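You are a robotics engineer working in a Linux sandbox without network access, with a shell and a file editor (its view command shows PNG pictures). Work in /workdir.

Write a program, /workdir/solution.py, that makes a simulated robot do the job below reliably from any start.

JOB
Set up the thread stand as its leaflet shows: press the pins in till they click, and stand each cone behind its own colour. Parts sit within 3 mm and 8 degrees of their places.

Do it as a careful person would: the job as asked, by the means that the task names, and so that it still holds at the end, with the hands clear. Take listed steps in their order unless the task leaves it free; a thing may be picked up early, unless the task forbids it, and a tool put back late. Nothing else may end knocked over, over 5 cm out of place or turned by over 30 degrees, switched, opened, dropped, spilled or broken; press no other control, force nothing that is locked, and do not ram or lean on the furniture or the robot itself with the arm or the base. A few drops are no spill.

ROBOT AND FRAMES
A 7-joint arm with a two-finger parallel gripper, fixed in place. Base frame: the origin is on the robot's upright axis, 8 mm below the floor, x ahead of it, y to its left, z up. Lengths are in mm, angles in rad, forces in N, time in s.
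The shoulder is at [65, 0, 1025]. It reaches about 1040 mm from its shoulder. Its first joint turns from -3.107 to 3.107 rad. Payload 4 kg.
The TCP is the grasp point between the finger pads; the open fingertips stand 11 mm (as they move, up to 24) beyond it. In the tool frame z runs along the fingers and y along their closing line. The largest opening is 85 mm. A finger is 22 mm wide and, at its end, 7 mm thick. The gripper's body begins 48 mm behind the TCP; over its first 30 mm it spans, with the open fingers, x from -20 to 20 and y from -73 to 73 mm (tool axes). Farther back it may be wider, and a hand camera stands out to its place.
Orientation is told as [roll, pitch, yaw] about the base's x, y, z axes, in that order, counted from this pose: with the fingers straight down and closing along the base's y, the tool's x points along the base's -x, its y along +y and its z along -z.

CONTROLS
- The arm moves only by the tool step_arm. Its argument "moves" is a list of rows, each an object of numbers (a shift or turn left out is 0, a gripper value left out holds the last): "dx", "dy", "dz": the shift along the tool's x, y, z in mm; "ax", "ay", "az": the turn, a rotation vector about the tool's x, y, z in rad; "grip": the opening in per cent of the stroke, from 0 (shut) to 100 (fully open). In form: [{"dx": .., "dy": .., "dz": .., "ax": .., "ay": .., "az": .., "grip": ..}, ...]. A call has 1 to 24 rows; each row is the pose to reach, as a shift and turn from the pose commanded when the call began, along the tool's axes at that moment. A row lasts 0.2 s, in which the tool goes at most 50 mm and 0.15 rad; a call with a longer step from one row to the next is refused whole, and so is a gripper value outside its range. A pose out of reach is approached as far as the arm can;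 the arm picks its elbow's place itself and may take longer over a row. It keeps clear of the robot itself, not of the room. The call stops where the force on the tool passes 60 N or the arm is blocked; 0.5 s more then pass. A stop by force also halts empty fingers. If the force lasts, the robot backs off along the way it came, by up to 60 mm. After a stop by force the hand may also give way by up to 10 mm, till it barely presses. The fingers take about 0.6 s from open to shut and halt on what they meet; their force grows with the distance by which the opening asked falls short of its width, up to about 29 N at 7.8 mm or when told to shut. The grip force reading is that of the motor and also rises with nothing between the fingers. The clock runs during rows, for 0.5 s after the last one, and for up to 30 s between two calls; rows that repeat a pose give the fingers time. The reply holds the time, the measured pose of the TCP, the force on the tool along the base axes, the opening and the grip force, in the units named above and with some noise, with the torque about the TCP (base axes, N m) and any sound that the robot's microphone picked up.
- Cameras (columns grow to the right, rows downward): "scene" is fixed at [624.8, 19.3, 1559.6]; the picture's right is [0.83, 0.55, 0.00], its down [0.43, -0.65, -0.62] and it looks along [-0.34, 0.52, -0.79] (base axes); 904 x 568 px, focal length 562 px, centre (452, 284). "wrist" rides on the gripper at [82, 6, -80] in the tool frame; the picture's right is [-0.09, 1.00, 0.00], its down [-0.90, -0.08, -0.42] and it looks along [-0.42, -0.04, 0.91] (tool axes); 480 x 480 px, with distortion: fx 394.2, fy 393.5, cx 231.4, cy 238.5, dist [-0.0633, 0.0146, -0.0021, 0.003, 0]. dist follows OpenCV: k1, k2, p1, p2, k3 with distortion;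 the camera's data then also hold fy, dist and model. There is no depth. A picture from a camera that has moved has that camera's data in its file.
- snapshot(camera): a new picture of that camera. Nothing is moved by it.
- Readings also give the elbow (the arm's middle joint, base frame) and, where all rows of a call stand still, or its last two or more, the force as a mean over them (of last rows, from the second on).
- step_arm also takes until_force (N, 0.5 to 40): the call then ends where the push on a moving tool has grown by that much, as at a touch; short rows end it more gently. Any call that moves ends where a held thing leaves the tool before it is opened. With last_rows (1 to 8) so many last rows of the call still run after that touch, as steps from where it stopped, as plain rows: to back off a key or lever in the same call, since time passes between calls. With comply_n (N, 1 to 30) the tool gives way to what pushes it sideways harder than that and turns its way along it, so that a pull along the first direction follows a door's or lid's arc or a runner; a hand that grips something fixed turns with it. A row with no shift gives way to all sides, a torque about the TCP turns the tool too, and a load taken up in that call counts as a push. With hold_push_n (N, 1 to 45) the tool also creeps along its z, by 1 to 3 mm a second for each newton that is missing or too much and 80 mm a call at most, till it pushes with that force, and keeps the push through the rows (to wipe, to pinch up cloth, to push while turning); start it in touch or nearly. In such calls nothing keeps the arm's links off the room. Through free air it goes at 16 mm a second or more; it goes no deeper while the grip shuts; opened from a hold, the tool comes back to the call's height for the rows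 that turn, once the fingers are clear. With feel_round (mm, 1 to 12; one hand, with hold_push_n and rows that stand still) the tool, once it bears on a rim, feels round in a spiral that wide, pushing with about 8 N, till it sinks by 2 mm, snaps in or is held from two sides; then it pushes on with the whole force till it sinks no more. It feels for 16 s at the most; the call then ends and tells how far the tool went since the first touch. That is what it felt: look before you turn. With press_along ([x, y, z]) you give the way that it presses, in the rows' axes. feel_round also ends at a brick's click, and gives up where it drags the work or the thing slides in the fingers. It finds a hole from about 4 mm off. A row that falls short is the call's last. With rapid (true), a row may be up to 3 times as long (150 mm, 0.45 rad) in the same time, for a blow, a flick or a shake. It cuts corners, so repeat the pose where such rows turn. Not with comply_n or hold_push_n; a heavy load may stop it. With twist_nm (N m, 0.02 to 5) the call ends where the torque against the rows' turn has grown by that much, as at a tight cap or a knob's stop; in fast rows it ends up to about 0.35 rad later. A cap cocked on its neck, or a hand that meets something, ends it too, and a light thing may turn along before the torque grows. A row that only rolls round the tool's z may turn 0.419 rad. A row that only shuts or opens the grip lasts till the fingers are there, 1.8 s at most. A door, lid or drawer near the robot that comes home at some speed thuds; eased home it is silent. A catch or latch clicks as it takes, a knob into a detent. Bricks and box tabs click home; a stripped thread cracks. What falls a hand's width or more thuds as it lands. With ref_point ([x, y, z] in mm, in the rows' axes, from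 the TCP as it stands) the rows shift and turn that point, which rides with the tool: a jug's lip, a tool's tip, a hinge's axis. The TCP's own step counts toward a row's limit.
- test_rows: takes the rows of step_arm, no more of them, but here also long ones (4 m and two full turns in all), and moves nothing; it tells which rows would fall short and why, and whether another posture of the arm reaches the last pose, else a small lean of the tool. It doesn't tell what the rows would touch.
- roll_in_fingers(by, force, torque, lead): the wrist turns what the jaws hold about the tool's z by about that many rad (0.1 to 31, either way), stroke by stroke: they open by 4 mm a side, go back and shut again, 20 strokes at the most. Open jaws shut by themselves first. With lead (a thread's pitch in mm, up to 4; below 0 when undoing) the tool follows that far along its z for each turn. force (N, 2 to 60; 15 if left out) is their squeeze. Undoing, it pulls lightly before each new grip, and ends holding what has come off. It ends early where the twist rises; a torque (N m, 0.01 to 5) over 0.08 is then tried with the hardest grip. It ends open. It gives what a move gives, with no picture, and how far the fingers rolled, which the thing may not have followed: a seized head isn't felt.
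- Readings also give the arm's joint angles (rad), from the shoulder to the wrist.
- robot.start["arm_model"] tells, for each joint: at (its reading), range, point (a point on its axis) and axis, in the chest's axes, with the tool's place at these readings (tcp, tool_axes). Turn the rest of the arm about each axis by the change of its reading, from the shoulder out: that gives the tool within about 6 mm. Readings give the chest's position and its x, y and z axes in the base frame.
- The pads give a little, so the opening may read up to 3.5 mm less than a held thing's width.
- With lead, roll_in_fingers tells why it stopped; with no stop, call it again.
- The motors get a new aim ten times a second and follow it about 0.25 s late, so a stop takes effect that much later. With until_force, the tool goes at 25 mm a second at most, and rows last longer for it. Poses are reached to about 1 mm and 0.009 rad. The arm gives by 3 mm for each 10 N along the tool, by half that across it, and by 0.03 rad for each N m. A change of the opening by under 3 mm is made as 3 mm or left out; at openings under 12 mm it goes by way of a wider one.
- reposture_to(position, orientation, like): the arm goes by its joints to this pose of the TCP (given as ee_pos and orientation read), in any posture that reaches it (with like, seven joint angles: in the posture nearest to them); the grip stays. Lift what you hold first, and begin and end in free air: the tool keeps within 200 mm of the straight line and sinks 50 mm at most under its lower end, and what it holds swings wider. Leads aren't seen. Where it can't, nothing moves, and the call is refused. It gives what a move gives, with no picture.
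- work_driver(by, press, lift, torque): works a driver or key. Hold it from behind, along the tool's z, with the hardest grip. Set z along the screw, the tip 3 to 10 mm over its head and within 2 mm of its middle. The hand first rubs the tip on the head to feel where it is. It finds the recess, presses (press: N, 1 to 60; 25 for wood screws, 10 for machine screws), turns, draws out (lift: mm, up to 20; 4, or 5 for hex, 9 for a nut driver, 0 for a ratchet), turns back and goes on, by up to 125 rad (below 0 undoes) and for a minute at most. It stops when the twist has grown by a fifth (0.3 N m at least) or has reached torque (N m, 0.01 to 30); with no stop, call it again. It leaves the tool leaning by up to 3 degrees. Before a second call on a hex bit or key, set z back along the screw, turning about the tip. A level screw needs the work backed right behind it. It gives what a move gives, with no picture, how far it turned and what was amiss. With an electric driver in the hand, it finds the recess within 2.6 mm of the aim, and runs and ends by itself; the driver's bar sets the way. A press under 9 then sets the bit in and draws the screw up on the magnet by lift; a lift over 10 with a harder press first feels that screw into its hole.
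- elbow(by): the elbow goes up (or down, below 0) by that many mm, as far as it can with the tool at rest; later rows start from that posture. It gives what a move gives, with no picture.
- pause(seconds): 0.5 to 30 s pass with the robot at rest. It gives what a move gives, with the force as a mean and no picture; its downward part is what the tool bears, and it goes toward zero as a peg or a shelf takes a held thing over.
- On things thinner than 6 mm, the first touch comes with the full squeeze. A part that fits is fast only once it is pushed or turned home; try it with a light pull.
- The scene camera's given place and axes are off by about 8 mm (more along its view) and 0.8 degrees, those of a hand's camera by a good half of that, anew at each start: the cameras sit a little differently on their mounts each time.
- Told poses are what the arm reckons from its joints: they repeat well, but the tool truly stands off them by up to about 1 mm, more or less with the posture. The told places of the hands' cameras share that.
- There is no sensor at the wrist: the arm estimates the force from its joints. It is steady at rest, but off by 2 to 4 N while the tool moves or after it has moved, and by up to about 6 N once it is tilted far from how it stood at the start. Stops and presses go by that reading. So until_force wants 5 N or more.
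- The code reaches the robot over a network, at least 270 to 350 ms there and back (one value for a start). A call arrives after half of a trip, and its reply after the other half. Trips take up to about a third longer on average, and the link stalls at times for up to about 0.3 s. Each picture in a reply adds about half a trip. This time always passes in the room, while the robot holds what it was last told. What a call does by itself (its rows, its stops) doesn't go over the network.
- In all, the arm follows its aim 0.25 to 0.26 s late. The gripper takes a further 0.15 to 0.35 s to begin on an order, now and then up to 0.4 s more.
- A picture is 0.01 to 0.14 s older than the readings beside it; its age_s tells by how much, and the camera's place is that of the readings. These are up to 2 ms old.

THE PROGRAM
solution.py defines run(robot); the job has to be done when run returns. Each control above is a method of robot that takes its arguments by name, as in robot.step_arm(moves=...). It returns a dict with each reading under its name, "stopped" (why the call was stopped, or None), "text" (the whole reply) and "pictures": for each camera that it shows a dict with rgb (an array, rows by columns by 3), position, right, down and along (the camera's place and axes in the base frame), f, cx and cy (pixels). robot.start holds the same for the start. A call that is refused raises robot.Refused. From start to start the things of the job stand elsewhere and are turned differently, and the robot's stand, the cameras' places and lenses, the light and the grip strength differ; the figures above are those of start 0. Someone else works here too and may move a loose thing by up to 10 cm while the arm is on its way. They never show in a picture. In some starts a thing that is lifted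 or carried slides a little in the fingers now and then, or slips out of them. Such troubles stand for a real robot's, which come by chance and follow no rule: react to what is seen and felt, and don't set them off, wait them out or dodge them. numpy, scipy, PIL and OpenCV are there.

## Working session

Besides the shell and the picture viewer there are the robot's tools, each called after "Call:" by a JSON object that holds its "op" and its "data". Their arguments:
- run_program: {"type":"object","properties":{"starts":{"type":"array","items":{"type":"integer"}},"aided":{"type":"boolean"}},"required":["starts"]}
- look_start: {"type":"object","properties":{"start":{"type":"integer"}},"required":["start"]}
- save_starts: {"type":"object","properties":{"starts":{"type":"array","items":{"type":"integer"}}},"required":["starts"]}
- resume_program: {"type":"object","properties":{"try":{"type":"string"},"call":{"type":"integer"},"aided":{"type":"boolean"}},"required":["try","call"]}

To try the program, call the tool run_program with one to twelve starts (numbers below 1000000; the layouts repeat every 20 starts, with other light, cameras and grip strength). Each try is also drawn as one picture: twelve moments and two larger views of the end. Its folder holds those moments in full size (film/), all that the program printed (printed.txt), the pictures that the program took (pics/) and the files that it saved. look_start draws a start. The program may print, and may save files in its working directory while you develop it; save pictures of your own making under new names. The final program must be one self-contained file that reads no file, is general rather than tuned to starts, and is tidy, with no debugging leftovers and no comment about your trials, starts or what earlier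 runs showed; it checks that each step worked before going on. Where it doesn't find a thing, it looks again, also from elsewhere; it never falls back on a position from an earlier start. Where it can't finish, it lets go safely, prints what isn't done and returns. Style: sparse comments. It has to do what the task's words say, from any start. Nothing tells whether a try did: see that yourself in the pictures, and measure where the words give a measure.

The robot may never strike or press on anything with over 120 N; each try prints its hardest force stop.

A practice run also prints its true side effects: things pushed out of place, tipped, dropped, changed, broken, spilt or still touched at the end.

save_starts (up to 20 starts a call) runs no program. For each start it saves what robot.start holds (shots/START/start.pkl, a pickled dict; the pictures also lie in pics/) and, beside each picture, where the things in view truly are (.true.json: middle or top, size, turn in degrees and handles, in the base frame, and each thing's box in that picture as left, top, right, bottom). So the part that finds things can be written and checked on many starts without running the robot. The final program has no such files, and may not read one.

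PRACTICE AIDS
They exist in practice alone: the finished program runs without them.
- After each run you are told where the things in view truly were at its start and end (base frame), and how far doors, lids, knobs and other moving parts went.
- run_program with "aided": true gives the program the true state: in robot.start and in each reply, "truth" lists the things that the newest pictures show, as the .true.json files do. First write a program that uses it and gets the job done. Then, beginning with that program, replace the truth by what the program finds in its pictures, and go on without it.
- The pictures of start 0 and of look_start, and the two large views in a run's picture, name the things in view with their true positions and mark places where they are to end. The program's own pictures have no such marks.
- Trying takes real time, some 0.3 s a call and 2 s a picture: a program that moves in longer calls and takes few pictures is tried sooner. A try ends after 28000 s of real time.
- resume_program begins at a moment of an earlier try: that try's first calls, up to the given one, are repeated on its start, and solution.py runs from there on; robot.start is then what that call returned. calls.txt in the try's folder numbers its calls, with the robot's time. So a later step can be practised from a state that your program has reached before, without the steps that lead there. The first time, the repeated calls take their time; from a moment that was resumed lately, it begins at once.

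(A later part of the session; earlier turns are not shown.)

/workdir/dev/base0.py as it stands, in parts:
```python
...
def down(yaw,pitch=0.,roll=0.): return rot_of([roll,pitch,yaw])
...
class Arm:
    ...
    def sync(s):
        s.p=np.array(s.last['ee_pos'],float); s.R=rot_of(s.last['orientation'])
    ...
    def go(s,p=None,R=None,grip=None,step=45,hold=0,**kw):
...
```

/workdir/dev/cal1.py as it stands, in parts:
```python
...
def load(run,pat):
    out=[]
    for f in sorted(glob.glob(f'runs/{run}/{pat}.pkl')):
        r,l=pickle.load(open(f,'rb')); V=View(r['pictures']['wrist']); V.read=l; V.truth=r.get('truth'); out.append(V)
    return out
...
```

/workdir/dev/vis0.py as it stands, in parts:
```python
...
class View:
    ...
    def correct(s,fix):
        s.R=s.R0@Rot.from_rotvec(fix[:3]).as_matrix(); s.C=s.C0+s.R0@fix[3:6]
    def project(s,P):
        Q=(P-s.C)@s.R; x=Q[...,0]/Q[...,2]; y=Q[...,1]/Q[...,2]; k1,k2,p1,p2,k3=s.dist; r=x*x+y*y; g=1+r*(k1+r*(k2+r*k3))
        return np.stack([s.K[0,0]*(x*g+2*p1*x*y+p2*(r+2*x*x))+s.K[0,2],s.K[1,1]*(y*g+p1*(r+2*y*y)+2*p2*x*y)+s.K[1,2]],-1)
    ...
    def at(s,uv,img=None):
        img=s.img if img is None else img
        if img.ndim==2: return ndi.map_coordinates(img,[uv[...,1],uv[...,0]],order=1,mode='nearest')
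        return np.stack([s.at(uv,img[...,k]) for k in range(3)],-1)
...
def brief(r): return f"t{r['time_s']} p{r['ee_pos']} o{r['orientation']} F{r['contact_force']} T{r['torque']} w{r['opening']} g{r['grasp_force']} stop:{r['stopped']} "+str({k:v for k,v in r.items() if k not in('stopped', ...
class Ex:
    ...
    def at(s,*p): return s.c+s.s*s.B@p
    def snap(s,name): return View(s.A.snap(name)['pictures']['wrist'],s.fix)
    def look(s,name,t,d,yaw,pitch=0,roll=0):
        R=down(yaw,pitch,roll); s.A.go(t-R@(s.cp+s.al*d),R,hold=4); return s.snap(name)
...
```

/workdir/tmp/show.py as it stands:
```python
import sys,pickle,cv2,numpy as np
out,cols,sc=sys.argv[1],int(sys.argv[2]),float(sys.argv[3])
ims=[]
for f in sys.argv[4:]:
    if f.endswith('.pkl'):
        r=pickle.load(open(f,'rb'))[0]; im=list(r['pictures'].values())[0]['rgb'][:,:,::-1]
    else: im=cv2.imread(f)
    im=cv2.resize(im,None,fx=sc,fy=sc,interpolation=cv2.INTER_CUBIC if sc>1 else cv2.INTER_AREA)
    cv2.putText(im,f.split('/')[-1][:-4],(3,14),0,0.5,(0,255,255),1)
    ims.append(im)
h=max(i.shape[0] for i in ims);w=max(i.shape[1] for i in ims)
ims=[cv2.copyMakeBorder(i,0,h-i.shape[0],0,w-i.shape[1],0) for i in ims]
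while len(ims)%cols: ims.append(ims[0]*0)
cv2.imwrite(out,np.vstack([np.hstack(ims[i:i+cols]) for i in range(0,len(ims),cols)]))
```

```bash
cd /workdir; head -32 runs/009_start1/printed.txt | cut -c1-500
```

```text
rms 0.07906844691087032
[325. 438. 944.]
0.25 [ 0.3 -0.4 -0.3] [ 0.    4.   -1.32]
0.5 [ 0.2  0.6 -0.1] [ 0.    2.   -1.32]
0.75 [0.3 0.8 0.8] [0.   4.   7.68]
1.0 [0.4 0.8 0.8] [0.   4.   7.68]
1.25 [0.8 1.1 1.1] [-7.    7.    7.68]
1.5 [1.  0.9 1.1] [-7.    7.    7.68]
1.75 [1.5 1.4 2. ] [-7.    7.    7.68]
2.0 [1.5 1.5 2. ] [-7.    7.   15.68]
2.25 [2.3 2.1 2.2] [-7.    7.   15.68]
2.5 [2.2 2.1 2.2] [-7.    7.   15.68]
2.75 [3.1 3.2 3.1] [-12.    11.    21.68]
3.0 [3.2 3.2 3.3] [-12.    11.    22.68]
2.75 [3.2 3.2 3.2] [-12.    11.    22.68]
2.5 [3.2 3.2 3.2] [-12.    11.    22.68]
2.25 [2.5 2.3 2.3] [-12.    11.    22.68]
2.0 [2.5 2.3 2.4] [-13.    11.    13.68]
1.75 [2.5 2.3 2.3] [-12.    11.    12.68]
1.5 [2.  2.1 2.1] [-3.    5.   12.68]
1.25 [1.  1.7 1.3] [-4.    5.   14.68]
1.0 [0.9 1.7 1.3] [-4.    5.    3.68]
0.75 [0.7 1.4 0.8] [-5.    5.    5.68]
0.5 [0.8 1.3 0.9] [-3.    5.    5.68]
0.25 [ 0.2 -0.2  0.1] [-3.    5.    5.68]
0.0 [-0.1 -0.3  0. ] [ 0.    2.   -1.32]
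t78.2 p[251.5, 496.1, 839.0] o[-0.002, 0.003, -0.801] F[2.3, 0.2, -2.0] T[0.13, 0.52, -0.45] w9.6 g33.8 stop:None {'mean force': [1.42, 0.72, -2.44]}
stopped stopped in row 1: it sank and bears again, or is held from two sides; the commanded pose is now the measured one
t84.2 p[249.8, 498.7, 824.6] o[-0.003, 0.005, -0.801] F[1.7, 0.6, -0.8] T[-0.22, 0.53, -0.27] w9.6 g34.0 stop:stopped in row 1: it sank and bears again, or is held from two sides; the commanded pose is now the measured one {'mean force': [0.79, -0.18, 7.11], 'the tool went since the first touch': [-1.9, 2.6, -11.7], 'heard': 'snap', 'stopped in row 1': 'it sank and bears again, or is held from two sides; the commanded pose is now the measured one'}
t86.3 p[249.8, 498.8, 824.6] o[-0.003, 0.005, -0.801] F[1.9, 0.4, -1.3] T[-0.21, 0.55, -0.28] w9.6 g33.6 stop:None {'mean force': [1.95, 0.65, -1.4]}
t87.8 p[249.8, 498.8, 824.6] o[-0.003, 0.005, -0.801] F[1.9, 0.7, -1.6] T[-0.24, 0.55, -0.28] w30.1 g0.1 stop:None {'mean force': [1.98, 0.71, -1.48]}
t89.2 p[250.6, 497.4, 900.5] o[-0.003, 0.005, -0.801] F[3.4, 1.0, -1.8] T[-0.17, 0.59, -0.25] w30.1 g0.1 stop:None {} [250.54 497.39 899.96]
```

```bash
cd /workdir
cat > dev/ex5.py <<'E'
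def run(robot):
    X=Ex(robot); A=X.A; s=X.s; R=down(X.a); H=X.c[2]+250
    def tr(name,near):
        T=[t for t in A.r.snapshot(camera='wrist')['truth'] if name in t['name']]
        return min(T,key=lambda t:np.linalg.norm((t['centre']-near)[:2])) if T else None
    def over(p,R,grip=None,H=H):
        A.go([*A.p[:2],H]); A.go([*p[:2],H],R,grip=grip)
    def say(n,r): print(n,'z%.1f'%(r['ee_pos'][2]-X.c[2]),brief(r)[:330])
    for k in range(4):
        p=X.at(189+48*k,90,80)
        R=down(X.a-(1.57 if k>=2 else 0))
        over(p,R,26)
        A.go(p+Z*35); A.go(p-Z*10,step=15,hold=1)
        A.go(grip=0); A.go(p+Z*50,step=15)
        h=X.at(-99+66*k,-13,18); over(h,down(X.a))
        A.go(h+Z*(80*s-10+15),hold=2); X.snap(f'pin{k}g')
        A.go(h+Z*(80*s-10+3)); say('pin',A.go(hold_push_n=25,feel_round=3)); A.sync()
        A.go(grip=35)
    Hs=[t for t in X.T if t['name']=='cone holder']
    for k,t in enumerate(Hs):
        p=np.array(t['centre']); R=down(X.a-(1.57 if t['tilt'] else 0))
        over(p,R,100); X.look(f'hol{k}a',p,280,X.a-1.57,0.2)
        over(p,R,60); A.go(p+Z*60,hold=2); X.snap(f'hol{k}b')
        A.go(p+Z*15,step=15); say('grip',A.go(grip=0)); X.snap(f'hol{k}c')
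        h=X.at(-99+66*k,-13,86); over(h,down(X.a))
        A.go(h+Z*(15+15*s+25),hold=2); X.snap(f'hol{k}d'); t=tr('holder',h); print(t)
        A.go(h+Z*(15+15*s+3),hold=2); X.snap(f'hol{k}e')
        say('down',A.go(h+Z*(15+15*s-10),until_force=6,step=3))
        if A.last['stopped']: say('feel',A.go(hold_push_n=8,feel_round=3)); A.sync()
        say('down',A.go(h+Z*(15+15*s-75),until_force=7,step=5)); X.snap(f'hol{k}f')
        A.go(grip=55); A.go(A.p+Z*100); print(tr('holder',h))
    for k,n in enumerate(('pink','teal','orange','purple')):
        t=[t for t in X.T if n in t['name']][0]; p=np.array(t['centre']); p[2]=X.c[2]+110*s; R=down(X.a)
        over(p,R,100); X.look(f'con{k}a',p,200,X.a-1.57,0.2)
        over(p,R,75); A.go(p+Z*40,hold=2); X.snap(f'con{k}b')
        A.go(p-Z*25,step=15); say('grip',A.go(grip=0))
        h=X.at(-99+66*k,-13,18); over(h,R)
        A.go(h+Z*(110*s-25+75),hold=2); X.snap(f'con{k}d')
        say('down',A.go(h+Z*(110*s-25-5),until_force=7,step=5)); X.snap(f'con{k}f')
        A.go(grip=70); A.go(A.p+Z*100); print(tr(n,h))
    t=[t for t in X.T if 'mast' in t['name']][0]; p=np.array(t['centre']); p[2]=X.c[2]+186*s
    y=X.a+(np.radians(t['yaw'])-X.a+np.pi/4)%(np.pi/2)-np.pi/4; R=down(y)
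    over(p,R,100); X.look('masa',p,170,y-1.57); X.look('masb',p,170,y-.78,-0.4)
    over(p,R,40); A.go(p+Z*35,hold=2); X.snap('masc')
    A.go(p-Z*32,step=15); say('grip',A.go(grip=0))
    h=X.at(0,40,46); over(h,down(X.a),H=X.c[2]+300)
    A.go(h+Z*(186*s-32+20),hold=2); X.snap('masd')
    A.go(h+Z*(186*s-32+3),hold=2); X.snap('mase')
    say('feel',A.go(hold_push_n=20,feel_round=4)); A.sync(); X.snap('masf')
    print(tr('mast',h))
    if A.p[2]>h[2]+186*s-32-10: return
    top=A.p+Z*32
    A.go(grip=40); A.go(A.p+Z*80); print(tr('mast',h))
    A.go(grip=100); X.look('masg',top,170,X.a-1.57); X.look('mash',top,170,X.a)
    t=[t for t in X.T if 'bar' in t['name']][0]; p=np.array(t['centre']); p[2]=t['foot_top_z'][0]
    y=X.a+(np.radians(t['yaw'])-X.a+np.pi-0.5)%np.pi-np.pi+0.5; R=down(y)
    over(p,R,100); X.look('bara',p,340,y-1.57,-0.3); over(p,R,45)
    A.go(p+Z*70,hold=2); X.snap('barb')
    A.go(p+Z*26,step=15); say('grip',A.go(grip=0))
    over(top,down(X.a)); A.go(top+Z*(26+15),hold=2); X.snap('bard'); print(tr('bar',h))
    A.go(top+Z*(26+3),hold=2); X.snap('bare')
    say('feel',A.go(hold_push_n=20,feel_round=4)); A.sync(); X.snap('barf')
    A.go(grip=45); A.go(A.p+Z*80); print(tr('bar',h)); A.go(grip=100); X.look('end',h+Z*50,350,X.a-1.57)
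E
cat dev/base0.py dev/vis0.py dev/ex5.py > solution.py; cat > tmp/sock.py <<'E'
import sys;sys.path.insert(0,'dev')
from cal1 import *
fix,s,a,c=pickle.load(open('runs/008_start1/calib.pkl','rb'));B=Rot.from_euler('z',a).as_matrix();ims=[]
for V in load('008_start1','cal0[0-3]')+load('008_start1','pin1g'):
    V.correct(fix);u,v=np.meshgrid(np.arange(-18,18,.1),np.arange(22,58,.1))
    im=V.at(V.project(c+s*np.stack([u,v,0*u+46],-1)@B.T)).astype('u1')[...,::-1].copy()
    for i in range(30,360,50):
        for j in range(30,360,50): cv2.circle(im,(i,j),1,(0,0,255),-1)
    ims.append(im)
cv2.imwrite('tmp/a.png',np.hstack(ims))
E
python3 tmp/sock.py
```

```text
(no output)
```

View /workdir/tmp/a.png

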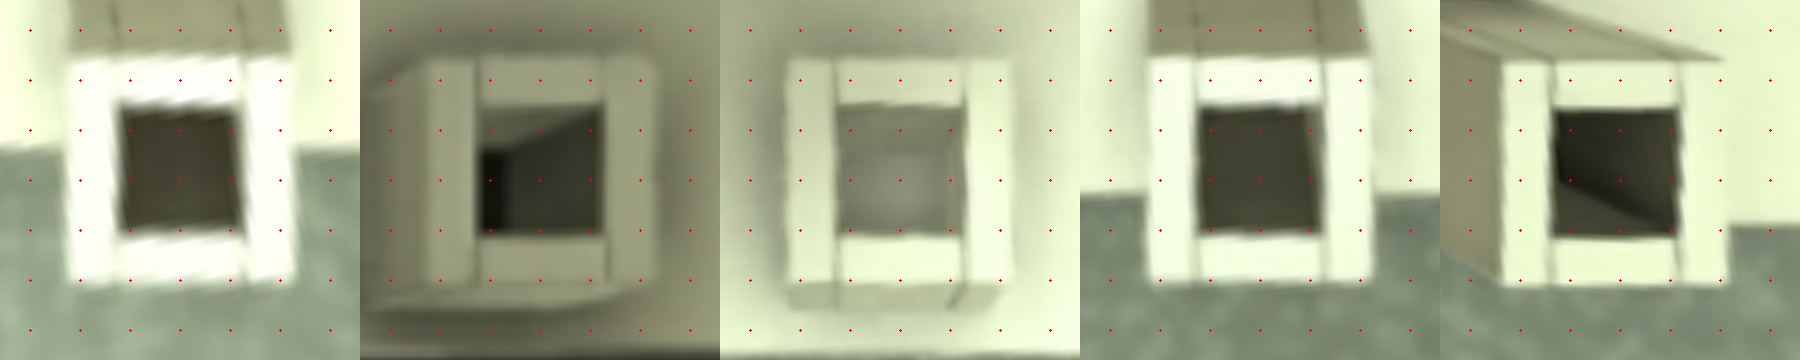

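```bash
cd /workdir; sed -i 's/X.at(0,40,46)/X.at(0,39,46)/' dev/ex5.py; cat dev/base0.py dev/vis0.py dev/ex5.py > solution.py
```

```text
(no output)
```

Call:
{"op": "run_program", "data": {"starts": [1,7,16], "aided": true}}

```text
start 1: the program crashed; ended at 338 s after 164 calls; force stops 0; side effects: none; picture: runs/010_start1/film.png
truly, at the start (base frame, mm): cone holder middle [418.0, 557.0, 760.0], turned 44.0 degrees; pink thread cone middle [153.0, 740.0, 806.0], turned 163.0 degrees; cone holder middle [440.0, 485.0, 767.0], turned 132.0 degrees; teal thread cone middle [151.0, 551.0, 806.0], turned 37.0 degrees; cone holder middle [636.0, 328.0, 764.0], turned -2.0 degrees; orange thread cone middle [231.0, 650.0, 806.0], turned -70.0 degrees; cone holder middle [493.0, 101.0, 767.0], turned -104.0 degrees; purple thread cone middle [68.0, 670.0, 806.0], turned -99.0 degrees; square mast middle [650.0, 226.0, 842.0], turned -43.0 degrees; guide bar middle [589.0, 222.0, 766.0], turned -40.0 degrees; cone pin middle [513.0, 367.0, 791.0], turned -26.0 degrees; cone pin middle [545.0, 334.0, 791.0], turned 137.0 degrees; cone pin middle [577.0, 301.0, 791.0], turned -142.0 degrees; cone pin middle [609.0, 268.0, 791.0], turned 10.0 degrees; thread stand base middle [325.0, 438.0, 775.0], turned -46.0 degrees; thread stand project board middle [325.0, 438.0, 763.0], turned -46.0 degrees
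truly, at the end (base frame, mm): cone holder middle [251.0, 498.0, 784.0], turned 44.0 degrees; pink thread cone middle [153.0, 740.0, 806.0], turned 163.0 degrees; cone holder middle [294.0, 452.0, 784.0], turned 132.0 degrees; teal thread cone middle [151.0, 551.0, 806.0], turned 37.0 degrees; cone holder middle [394.0, 278.0, 766.0], turned 68.0 degrees; orange thread cone middle [231.0, 650.0, 806.0], turned -70.0 degrees; cone holder middle [383.0, 361.0, 784.0], turned -68.0 degrees; purple thread cone middle [68.0, 670.0, 806.0], turned -99.0 degrees; square mast middle [650.0, 227.0, 842.0], turned -46.0 degrees; guide bar middle [589.0, 222.0, 766.0], turned -40.0 degrees; cone pin middle [250.0, 498.0, 797.0], turned -27.0 degrees; cone pin middle [294.0, 452.0, 797.0], turned 138.0 degrees; cone pin middle [338.0, 407.0, 797.0], turned -52.0 degrees; cone pin middle [383.0, 361.0, 797.0], turned 103.0 degrees; thread stand base middle [325.0, 438.0, 775.0], turned -46.0 degrees; thread stand project board middle [325.0, 438.0, 763.0], turned -46.0 degrees
long as the tool got
down z115.1 t310.6 p[382.8, 361.5, 867.9] o[-0.005, -0.002, -0.796] F[1.2, 0.8, -0.5] T[-0.17, 0.29, -0.4] w26.7 g34.2 stop:stopped in row 3: the force on the tool changed by as much as was asked; the commanded pose now lies on the row's line, as far along as the tool got {'stopped in row 3': "the force on the tool changed by as much as was
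feel z115.1 t328.1 p[384.7, 361.1, 867.9] o[-0.002, 0.0, -0.813] F[1.9, 0.6, 7.2] T[-0.13, 0.51, -0.37] w26.7 g33.6 stop:None {'mean force': [1.32, 0.46, 6.67], 'the tool went since the first touch': [1.5, -1.2, -0.2]}
stopped stopped in row 2: the force on the tool changed by as much as was asked; the commanded pose now lies on the row's line, as far along as the tool got
down z114.6 t329.4 p[384.7, 360.2, 867.4] o[0.004, 0.003, -0.799] F[0.5, -1.2, -0.4] T[0.02, 0.32, -0.23] w26.7 g34.0 stop:stopped in row 2: the force on the tool changed by as much as was asked; the commanded pose now lies on the row's line, as far along as the tool got {'stopped in row 2': "the force on the tool changed by as much as was 
{'name': 'cone holder', 'centre': [383.0, 361.0, 784.0], 'size': [30.0, 30.0, 29.0], 'yaw': -68.0, 'tilt': 0, 'foot_top_z': [770.0, 799.0]}
Traceback (most recent call last):
  File "solution.py", line 152, in run
    over(p,R,100); X.look(f'con{k}a',p,200,X.a-1.57,0.2)
    ~~~~^^^^^^^^^
  File "solution.py", line 125, in over
    A.go([*A.p[:2],H]); A.go([*p[:2],H],R,grip=grip)
                        ~~~~^^^^^^^^^^^^^^^^^^^^^^^^
  File "solution.py", line 29, in go
    assert not any(k.startswith('out of reach') for k in s.last),s.last['text']
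           ^^^^^^^^^^^^^^^^^^^^^^^^^^^^^^^^^^^^^^^^^^^^^^^^^^^^^
AssertionError: time_s: 338.0
ee_pos: [197.7, 661.5, 999.9]
orientation: [-0.007, 0.0, -0.79]
contact_force: [-0.5, 1.6, -1.8]
torque: [-0.11, 0.16, -0.33]
opening: 85.2
grasp_force: 0.1
joint angles: [1.349, 1.175, -0.955, 0.052, 0.932, 1.941, 0.953]
elbow: [153.1, 374.9, 1192.1]
out of reach, approached as far as the arm can: row 9 (row 9: joint 4 at its end (1 is at the shoulder); short by 46.0 mm and 0.0 rad)
joints allow a turn about the tool's z of: [4.014, -2.094]
chest position: [0.0, -0.1, 1024.6]
chest axes: [[1.0, 0.0001, 0.0], [-0.0001, 1.0, 0.0], [0.0, 0.0, 1.0]]

start 7: the program crashed; ended at 9 s after 4 calls; force stops 0; side effects: none; picture: runs/010_start7/film.png
truly, at the start (base frame, mm): cone holder middle [163.0, 483.0, 764.0], turned 46.0 degrees; pink thread cone middle [129.0, 826.0, 804.0], turned 162.0 degrees; cone holder middle [347.0, 366.0, 764.0], turned 57.0 degrees; teal thread cone middle [105.0, 651.0, 804.0], turned -24.0 degrees; cone holder middle [561.0, 332.0, 764.0], turned 33.0 degrees; orange thread cone middle [206.0, 720.0, 804.0], turned -130.0 degrees; cone holder middle [577.0, 205.0, 764.0], turned 132.0 degrees; purple thread cone middle [42.0, 749.0, 804.0], turned -20.0 degrees; square mast middle [651.0, 311.0, 842.0], turned -47.0 degrees; guide bar middle [495.0, 212.0, 763.0], turned 95.0 degrees; cone pin middle [508.0, 456.0, 789.0], turned -50.0 degrees; cone pin middle [542.0, 422.0, 789.0], turned -120.0 degrees; cone pin middle [575.0, 388.0, 789.0], turned 63.0 degrees; cone pin middle [609.0, 354.0, 789.0], turned 121.0 degrees; thread stand project board middle [312.0, 528.0, 760.0], turned -45.0 degrees; thread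 stand base middle [313.0, 529.0, 772.0], turned -45.0 degrees
truly, at the end (base frame, mm): cone holder middle [163.0, 483.0, 764.0], turned 46.0 degrees; pink thread cone middle [129.0, 826.0, 804.0], turned 162.0 degrees; cone holder middle [347.0, 366.0, 764.0], turned 57.0 degrees; teal thread cone middle [105.0, 651.0, 804.0], turned -24.0 degrees; cone holder middle [561.0, 332.0, 764.0], turned 33.0 degrees; orange thread cone middle [206.0, 720.0, 804.0], turned -130.0 degrees; cone holder middle [577.0, 205.0, 764.0], turned 132.0 degrees; purple thread cone middle [42.0, 749.0, 804.0], turned -20.0 degrees; square mast middle [651.0, 311.0, 842.0], turned -47.0 degrees; guide bar middle [495.0, 212.0, 763.0], turned 95.0 degrees; cone pin middle [508.0, 456.0, 789.0], turned -50.0 degrees; cone pin middle [542.0, 422.0, 789.0], turned -120.0 degrees; cone pin middle [575.0, 388.0, 789.0], turned 63.0 degrees; cone pin middle [609.0, 354.0, 789.0], turned 121.0 degrees; thread stand base middle [313.0, 529.0, 772.0], turned -45.0 degrees; thread stand project board middle [312.0, 528.0, 760.0], turned -45.0 degrees
Traceback (most recent call last):
  File "solution.py", line 120, in run
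    X=Ex(robot); A=X.A; s=X.s; R=down(X.a); H=X.c[2]+250
  File "solution.py", line 97, in __init__
    V=s.look(f'cal{k:02d}',c,d,a+dy,p,r); P=find_holes(V,c[2]); V.uv=np.array([spot(V,p)[0] for p in P]); Vs.append(V)
  File "solution.py", line 110, in look
    R=down(yaw,pitch,roll); s.A.go(t-R@(s.cp+s.al*d),R,hold=4); return s.snap(name)
                            ~~~~~~^^^^^^^^^^^^^^^^^^^^^^^^^^^^
  File "solution.py", line 29, in go
    assert not any(k.startswith('out of reach') for k in s.last),s.last['text']
           ^^^^^^^^^^^^^^^^^^^^^^^^^^^^^^^^^^^^^^^^^^^^^^^^^^^^^
AssertionError: time_s: 8.7
ee_pos: [318.3, 578.2, 938.4]
orientation: [-0.239, 0.024, -0.794]
contact_force: [0.8, 0.1, 0.5]
torque: [0.1, -0.09, 0.07]
opening: 85.2
grasp_force: 0.0
joint angles: [1.087, 1.197, -0.161, 0.187, 0.04, 1.976, 1.201]
elbow: [247.0, 344.0, 1179.1]
out of reach, approached as far as the arm can: row 7 (row 7: the arm is stretched; short by 12.0 mm and 0.07 rad)
joints allow a turn about the tool's z of: [4.189, -1.745]
chest position: [0.0, 0.1, 1024.9]
chest axes: [[1.0, 0.0, 0.0], [0.0, 1.0, 0.0], [0.0, 0.0, 1.0]]

start 16: the program crashed; ended at 9 s after 4 calls; force stops 0; side effects: none; picture: runs/010_start16/film.png
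truly, at the start (base frame, mm): cone holder middle [289.0, 423.0, 757.0], turned -61.0 degrees; pink thread cone middle [128.0, 855.0, 795.0], turned -153.0 degrees; cone holder middle [424.0, 624.0, 757.0], turned 7.0 degrees; teal thread cone middle [128.0, 692.0, 795.0], turned -137.0 degrees; cone holder middle [604.0, 271.0, 749.0], turned -100.0 degrees; orange thread cone middle [199.0, 762.0, 795.0], turned -115.0 degrees; cone holder middle [599.0, 353.0, 757.0], turned -114.0 degrees; purple thread cone middle [67.0, 760.0, 795.0], turned -131.0 degrees; square mast middle [642.0, 380.0, 830.0], turned 136.0 degrees; guide bar middle [468.0, 263.0, 756.0], turned -116.0 degrees; cone pin middle [503.0, 514.0, 781.0], turned -2.0 degrees; cone pin middle [535.0, 482.0, 781.0], turned -171.0 degrees; cone pin middle [568.0, 451.0, 781.0], turned -103.0 degrees; cone pin middle [600.0, 420.0, 781.0], turned -59.0 degrees; thread stand base middle [315.0, 577.0, 765.0], turned -44.0 degrees; thread stand project board middle [315.0, 576.0, 753.0], turned -44.0 degrees
truly, at the end (base frame, mm): cone holder middle [289.0, 423.0, 757.0], turned -61.0 degrees; pink thread cone middle [128.0, 855.0, 795.0], turned -153.0 degrees; cone holder middle [424.0, 624.0, 757.0], turned 7.0 degrees; teal thread cone middle [128.0, 692.0, 795.0], turned -137.0 degrees; cone holder middle [604.0, 271.0, 749.0], turned -100.0 degrees; orange thread cone middle [199.0, 762.0, 795.0], turned -115.0 degrees; cone holder middle [599.0, 353.0, 757.0], turned -114.0 degrees; purple thread cone middle [67.0, 760.0, 795.0], turned -131.0 degrees; square mast middle [642.0, 380.0, 830.0], turned 136.0 degrees; guide bar middle [468.0, 263.0, 756.0], turned -116.0 degrees; cone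 pin middle [503.0, 514.0, 781.0], turned -2.0 degrees; cone pin middle [535.0, 482.0, 781.0], turned -171.0 degrees; cone pin middle [568.0, 451.0, 781.0], turned -103.0 degrees; cone pin middle [600.0, 420.0, 781.0], turned -59.0 degrees; thread stand base middle [315.0, 577.0, 765.0], turned -44.0 degrees; thread stand project board middle [315.0, 576.0, 753.0], turned -44.0 degrees
Traceback (most recent call last):
  File "solution.py", line 120, in run
    X=Ex(robot); A=X.A; s=X.s; R=down(X.a); H=X.c[2]+250
  File "solution.py", line 97, in __init__
    V=s.look(f'cal{k:02d}',c,d,a+dy,p,r); P=find_holes(V,c[2]); V.uv=np.array([spot(V,p)[0] for p in P]); Vs.append(V)
  File "solution.py", line 110, in look
    R=down(yaw,pitch,roll); s.A.go(t-R@(s.cp+s.al*d),R,hold=4); return s.snap(name)
                            ~~~~~~^^^^^^^^^^^^^^^^^^^^^^^^^^^^
  File "solution.py", line 29, in go
    assert not any(k.startswith('out of reach') for k in s.last),s.last['text']
           ^^^^^^^^^^^^^^^^^^^^^^^^^^^^^^^^^^^^^^^^^^^^^^^^^^^^^
AssertionError: time_s: 8.5
ee_pos: [342.6, 602.8, 929.3]
orientation: [-0.131, 0.068, -0.789]
contact_force: [1.1, -0.8, 0.3]
torque: [0.15, 0.23, -0.01]
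opening: 85.3
grasp_force: 0.0
joint angles: [1.124, 1.157, 0.332, 0.283, -0.407, 1.826, 1.306]
elbow: [232.3, 346.0, 1191.9]
out of reach, approached as far as the arm can: row 6 (row 6: the arm is stretched; short by 14.0 mm and 0.07 rad)
joints allow a turn about the tool's z of: [4.363, -1.745]
chest position: [0.0, 0.0, 1024.9]
chest axes: [[1.0, 0.0, 0.0], [0.0, 1.0, 0.0], [0.0, 0.0, 1.0]]
```

```bash
cd /workdir
R=runs/010_start1; grep -E "^(pin|grip|down|feel|\{)" $R/printed.txt | sed -E 's/stop:stopped in row ([0-9]+): (.{22})[^{]*/STOP \2/; s/.stopped in row.*//; s/ T\[[^]]*\]//' | cut -c1-230;  python3 tmp/show.py tmp/b.png 6 0.65 $R/hol[023][a-f].pkl
```

```text
pin z71.9 t55.5 p[249.5, 498.6, 824.7] o[-0.002, 0.002, -0.799] F[-0.8, 1.5, -0.8] w9.6 g34.2 STOP it sank and bears agai{'mean force': [0.93, -0.65, 7.8], 'the tool went since the first touch': [-0.3, 1.8, -11.7], 'heard': 'sn
pin z71.6 t85.0 p[294.2, 453.4, 824.4] o[-0.011, 0.002, -0.799] F[0.4, 1.0, -1.9] w9.6 g34.0 STOP it sank and bears agai{'mean force': [0.92, -0.63, 8.98], 'the tool went since the first touch': [-0.8, 1.2, -12.4], 'heard': 'sn
pin z72.1 t112.7 p[337.3, 409.1, 824.9] o[-0.007, -0.002, -0.796] F[0.4, 1.2, 0.3] w9.6 g34.2 STOP it sank and bears agai{'mean force': [0.2, 0.12, 7.96], 'the tool went since the first touch': [-1.6, 1.6, -11.9], 'heard': 'snap
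pin z74.6 t138.8 p[382.1, 363.2, 827.4] o[-0.012, 0.002, -0.799] F[2.9, -1.4, -1.5] w9.3 g33.8 STOP it sank and bears agai{'mean force': [-0.44, -0.57, 9.01], 'the tool went since the first touch': [-0.3, 0.5, -10.5], 'heard': '
grip z23.9 t161.5 p[419.2, 558.0, 776.7] o[0.004, 0.0, -0.799] F[0.5, 0.1, 0.1] w27.3 g33.5 stop:None {'mean force': [0.22, -0.06, -1.02]}
{'name': 'cone holder', 'centre': [251.0, 499.0, 872.0], 'size': [30.0, 30.0, 29.0], 'yaw': 44.0, 'tilt': 0, 'foot_top_z': [858.0, 887.0]}
down z101.6 t173.9 p[250.9, 497.9, 854.4] o[0.004, 0.0, -0.799] F[-0.2, -0.5, -1.8] w27.3 g34.3 stop:None {}
down z48.7 t177.3 p[251.0, 498.1, 801.5] o[0.004, 0.0, -0.798] F[1.0, 0.3, -0.3] w27.3 g33.7 STOP the force on the tool {
{'name': 'cone holder', 'centre': [251.0, 498.0, 784.0], 'size': [30.0, 30.0, 29.0], 'yaw': 44.0, 'tilt': 0, 'foot_top_z': [770.0, 799.0]}
grip z29.5 t202.0 p[439.5, 485.0, 782.3] o[0.0, -0.002, -0.798] F[1.7, 3.6, -2.1] w27.6 g33.3 stop:None {'mean force': [1.86, 3.68, -2.1]}
{'name': 'cone holder', 'centre': [294.0, 452.0, 875.0], 'size': [30.0, 30.0, 29.0], 'yaw': 132.0, 'tilt': 0, 'foot_top_z': [861.0, 890.0]}
down z101.7 t214.6 p[294.4, 452.3, 854.5] o[0.0, -0.002, -0.798] F[0.2, 1.2, -1.8] w27.6 g33.8 stop:None {}
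down z46.7 t218.1 p[294.4, 452.2, 799.5] o[0.0, -0.002, -0.798] F[0.4, 1.1, -0.8] w27.6 g34.0 STOP the force on the tool {
{'name': 'cone holder', 'centre': [294.0, 452.0, 784.0], 'size': [30.0, 30.0, 29.0], 'yaw': 132.0, 'tilt': 0, 'foot_top_z': [770.0, 799.0]}
grip z25.3 t239.7 p[636.2, 328.5, 778.1] o[-0.002, -0.002, -2.366] F[1.6, 1.4, -1.1] w27.3 g33.5 stop:None {'mean force': [1.5, 1.5, -1.2]}
{'name': 'cone holder', 'centre': [339.0, 406.0, 874.0], 'size': [30.0, 30.0, 29.0], 'yaw': 88.0, 'tilt': 20, 'foot_top_z': [853.0, 895.0]}
down z113.9 t253.4 p[339.0, 407.5, 866.7] o[-0.005, 0.003, -0.799] F[1.8, 0.1, 0.4] w27.3 g34.1 STOP the force on the tool {
feel z112.9 t270.8 p[336.6, 406.8, 865.7] o[0.005, 0.006, -0.813] F[0.8, 0.7, 5.8] w27.3 g33.5 stop:None {'mean force': [1.13, 1.12, 6.36], 'the tool went since the first touch': [-2.6, -0.7, -0.9]}
down z112.7 t272.2 p[336.3, 406.2, 865.5] o[0.005, 0.002, -0.799] F[2.6, 1.5, -2.5] w27.3 g33.8 STOP the force on the tool {
{'name': 'cone holder', 'centre': [294.0, 452.0, 784.0], 'size': [30.0, 30.0, 29.0], 'yaw': 132.0, 'tilt': 0, 'foot_top_z': [770.0, 799.0]}
grip z31.4 t297.1 p[493.4, 100.5, 784.2] o[-0.007, -0.002, -0.796] F[2.4, 1.5, -1.2] w27.6 g34.2 stop:None {'mean force': [1.31, 1.26, -1.51]}
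{'name': 'cone holder', 'centre': [382.0, 362.0, 871.0], 'size': [30.0, 30.0, 29.0], 'yaw': -99.0, 'tilt': 1, 'foot_top_z': [857.0, 886.0]}
down z115.1 t310.6 p[382.8, 361.5, 867.9] o[-0.005, -0.002, -0.796] F[1.2, 0.8, -0.5] w26.7 g34.2 STOP the force on the tool {
feel z115.1 t328.1 p[384.7, 361.1, 867.9] o[-0.002, 0.0, -0.813] F[1.9, 0.6, 7.2] w26.7 g33.6 stop:None {'mean force': [1.32, 0.46, 6.67], 'the tool went since the first touch': [1.5, -1.2, -0.2]}
down z114.6 t329.4 p[384.7, 360.2, 867.4] o[0.004, 0.003, -0.799] F[0.5, -1.2, -0.4] w26.7 g34.0 STOP the force on the tool {
{'name': 'cone holder', 'centre': [383.0, 361.0, 784.0], 'size': [30.0, 30.0, 29.0], 'yaw': -68.0, 'tilt': 0, 'foot_top_z': [770.0, 799.0]}
```

View /workdir/tmp/b.png

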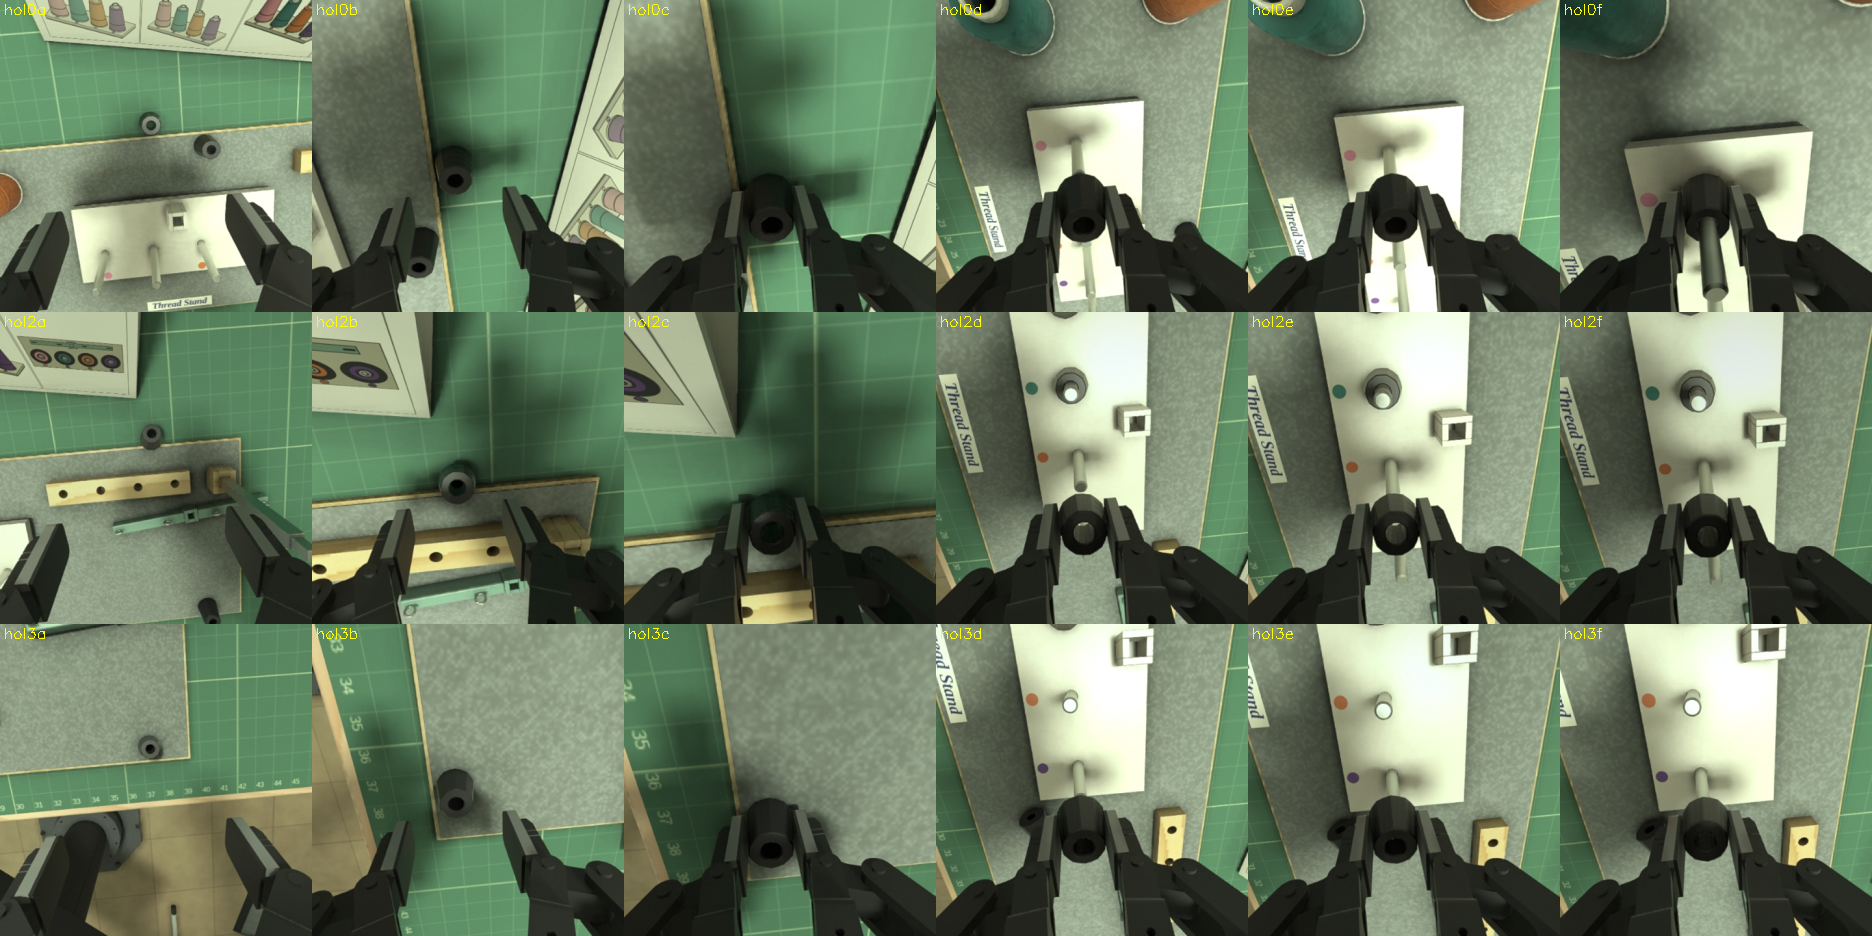

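```bash
cd /workdir
cat > dev/ex6.py <<'E'
def run(robot):
    X=Ex(robot); A=X.A; s=X.s; R=down(X.a); H=X.c[2]+250
    def tr(name,near):
        T=[t for t in A.r.snapshot(camera='wrist')['truth'] if name in t['name']]
        return min(T,key=lambda t:np.linalg.norm((t['centre']-near)[:2])) if T else None
    def over(p,R,grip=None,H=H):
        A.go([*A.p[:2],H]); A.go([*p[:2],H],R,grip=grip)
    def say(n,r): print(n,'z%.1f'%(r['ee_pos'][2]-X.c[2]),brief(r)[:330])
    print(brief(robot.elbow(by=300)))
    t=[t for t in X.T if 'teal' in t['name']][0]; p=np.array(t['centre'])
    over(p,R); X.look('cona',p,200,X.a-1.57,0.); X.look('conb',p,220,X.a-3.14,-0.4)
    t=[t for t in X.T if 'mast' in t['name']][0]; p=np.array(t['centre']); p[2]=X.c[2]+186*s
    y=X.a+(np.radians(t['yaw'])-X.a+np.pi/4)%(np.pi/2)-np.pi/4; R=down(y)
    over(p,R,100); X.look('masa',p,150,y-1.57); X.look('masb',p,150,y+.3,-0.5)
    over(p,R,40); A.go(p+Z*35,hold=2); X.snap('masc')
    A.go(p-Z*32,step=15); say('grip',A.go(grip=0)); X.snap('masc2')
    h=X.at(0,39,46); over(h,down(X.a),H=X.c[2]+270)
    A.go(h+Z*(186*s-32+20),hold=2); X.snap('masd')
    A.go(h+Z*(186*s-32+3),hold=2); X.snap('mase')
    say('feel',A.go(hold_push_n=20,feel_round=4)); A.sync(); X.snap('masf')
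    print(tr('mast',h))
    if A.p[2]>h[2]+186*s-32-10: return
    top=A.p+Z*32
    A.go(grip=40); A.go(A.p+Z*80); print(tr('mast',h))
    A.go(grip=100); X.look('masg',top,150,X.a-1.57); X.look('mash',top,150,X.a)
    t=[t for t in X.T if 'bar' in t['name']][0]; p=np.array(t['centre']); p[2]=t['foot_top_z'][0]
    y=X.a+(np.radians(t['yaw'])-X.a+np.pi-0.5)%np.pi-np.pi+0.5; R=down(y)
    over(p,R,100); X.look('bara',p,220,y-1.57,0.3); X.look('bara2',p,200,y+0.8,-0.4);  over(p,R,45)
    A.go(p+Z*70,hold=2); X.snap('barb')
    A.go(grip=33);A.go(p+Z*27,step=15); say('grip',A.go(grip=0))
    over(top,down(X.a)); A.go(top+Z*(27+15),hold=2); X.snap('bard'); print(tr('bar',h))
    A.go(top+Z*(27+3),hold=2); X.snap('bare')
    say('feel',A.go(hold_push_n=20,feel_round=4)); A.sync(); X.snap('barf')
    A.go(grip=45); A.go(A.p+Z*80); print(tr('bar',h)); A.go(grip=100); X.look('end',h+Z*50,350,X.a-1.57)
E
cat dev/base0.py dev/vis0.py dev/ex6.py > solution.py
```

```text
(no output)
```

Call:
{"op": "run_program", "data": {"starts": [1], "aided": true}}

```text
start 1: the program ran to its end; ended at 188 s after 79 calls; force stops 0; side effects: none; picture: runs/011_start1/film.png
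truly, at the start (base frame, mm): cone holder middle [418.0, 557.0, 760.0], turned 44.0 degrees; pink thread cone middle [153.0, 740.0, 806.0], turned 163.0 degrees; cone holder middle [440.0, 485.0, 767.0], turned 132.0 degrees; teal thread cone middle [151.0, 551.0, 806.0], turned 37.0 degrees; cone holder middle [636.0, 328.0, 764.0], turned -2.0 degrees; orange thread cone middle [231.0, 650.0, 806.0], turned -70.0 degrees; cone holder middle [493.0, 101.0, 767.0], turned -104.0 degrees; purple thread cone middle [68.0, 670.0, 806.0], turned -99.0 degrees; square mast middle [650.0, 226.0, 842.0], turned -43.0 degrees; guide bar middle [589.0, 222.0, 766.0], turned -40.0 degrees; cone pin middle [513.0, 367.0, 791.0], turned -26.0 degrees; cone pin middle [545.0, 334.0, 791.0], turned 137.0 degrees; cone pin middle [577.0, 301.0, 791.0], turned -142.0 degrees; cone pin middle [609.0, 268.0, 791.0], turned 10.0 degrees; thread stand base middle [325.0, 438.0, 775.0], turned -46.0 degrees; thread stand project board middle [325.0, 438.0, 763.0], turned -46.0 degrees
truly, at the end (base frame, mm): cone holder middle [418.0, 557.0, 760.0], turned 44.0 degrees; pink thread cone middle [153.0, 740.0, 806.0], turned 163.0 degrees; cone holder middle [440.0, 485.0, 767.0], turned 132.0 degrees; teal thread cone middle [104.0, 588.0, 806.0], turned 37.0 degrees; cone holder middle [636.0, 328.0, 764.0], turned -2.0 degrees; orange thread cone middle [231.0, 650.0, 806.0], turned -70.0 degrees; cone holder middle [493.0, 101.0, 767.0], turned -104.0 degrees; purple thread cone middle [68.0, 670.0, 806.0], turned -99.0 degrees; square mast middle [352.0, 465.0, 859.0], turned -46.0 degrees; guide bar middle [353.0, 465.0, 946.0], turned -46.0 degrees; cone pin middle [513.0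, 367.0, 791.0], turned -26.0 degrees; cone pin middle [545.0, 334.0, 791.0], turned 137.0 degrees; cone pin middle [577.0, 301.0, 791.0], turned -142.0 degrees; cone pin middle [610.0, 268.0, 791.0], turned 11.0 degrees; thread stand base middle [325.0, 438.0, 775.0], turned -46.0 degrees; thread stand project board middle [325.0, 438.0, 763.0], turned -46.0 degrees
rms 0.10486378852426172
t29.2 p[340.5, 440.5, 973.5] o[0.0, 0.0, 2.341] F[0.6, 0.2, -0.6] T[0.14, 0.24, -0.38] w85.2 g0.1 stop:None {'out of reach, approached as far as the arm can': 'row 1'}
grip z146.1 t76.2 p[649.9, 225.4, 898.9] o[0.002, -0.002, -0.751] F[2.4, 1.3, -1.7] T[-0.11, 0.26, -0.33] w11.5 g33.8 stop:None {'mean force': [2.04, 1.2, -1.44]}
feel z162.7 t104.6 p[352.8, 464.8, 915.5] o[-0.002, -0.007, -0.789] F[0.2, -0.1, 5.3] T[-0.46, -0.06, -0.38] w11.5 g33.5 stop:None {'mean force': [0.88, 0.04, 5.09], 'the tool went since the first touch': [0.5, 0.9, -0.5]}
{'name': 'square mast', 'centre': [352.0, 465.0, 859.0], 'size': [11.0, 11.0, 178.0], 'yaw': -45.0, 'tilt': 0, 'foot_top_z': [770.0, 948.0]}
{'name': 'square mast', 'centre': [352.0, 465.0, 859.0], 'size': [11.0, 11.0, 178.0], 'yaw': -45.0, 'tilt': 0, 'foot_top_z': [770.0, 948.0]}
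grip z24.1 t148.9 p[586.3, 220.8, 776.9] o[0.0, 0.003, -0.71] F[-0.9, 0.1, 6.4] T[-0.74, 0.09, -0.34] w17.1 g33.8 stop:None {'mean force': [-0.47, -0.88, 6.2]}
{'name': 'guide bar', 'centre': [353.0, 463.0, 974.0], 'size': [207.0, 17.0, 26.0], 'yaw': -46.0, 'tilt': 1, 'foot_top_z': [960.0, 988.0]}
feel z204.3 t176.5 p[353.2, 464.5, 957.1] o[0.002, 0.01, -0.8] F[1.3, 1.5, 6.4] T[-0.29, 0.46, -0.27] w17.1 g33.3 stop:None {'mean force': [0.99, 0.32, 5.66], 'the tool went since the first touch': [0.2, -0.8, -0.1]}
{'name': 'guide bar', 'centre': [353.0, 465.0, 946.0], 'size': [207.0, 17.0, 26.0], 'yaw': -46.0, 'tilt': 0, 'foot_top_z': [933.0, 959.0]}
```

```bash
cd /workdir; R=runs/011_start1; head -2 $R/printed.txt; grep -E "^(pin|grip|down|feel|\{)" $R/printed.txt | sed -E 's/stop:stopped in row ([0-9]+): (.{22})[^{]*/STOP \2/; s/.stopped in row.*//; s/ T\[[^]]*\]//' | cut -c1-250 | head -3;  python3 tmp/show.py tmp/b.png 5 0.8 $R/con?.pkl $R/mas[abcdfg].pkl $R/bar*.pkl $R/end.pkl
```

```text
rms 0.10486378852426172
t29.2 p[340.5, 440.5, 973.5] o[0.0, 0.0, 2.341] F[0.6, 0.2, -0.6] T[0.14, 0.24, -0.38] w85.2 g0.1 stop:None {'out of reach, approached as far as the arm can': 'row 1'}
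grip z146.1 t76.2 p[649.9, 225.4, 898.9] o[0.002, -0.002, -0.751] F[2.4, 1.3, -1.7] w11.5 g33.8 stop:None {'mean force': [2.04, 1.2, -1.44]}
feel z162.7 t104.6 p[352.8, 464.8, 915.5] o[-0.002, -0.007, -0.789] F[0.2, -0.1, 5.3] w11.5 g33.5 stop:None {'mean force': [0.88, 0.04, 5.09], 'the tool went since the first touch': [0.5, 0.9, -0.5]}
{'name': 'square mast', 'centre': [352.0, 465.0, 859.0], 'size': [11.0, 11.0, 178.0], 'yaw': -45.0, 'tilt': 0, 'foot_top_z': [770.0, 948.0]}
```

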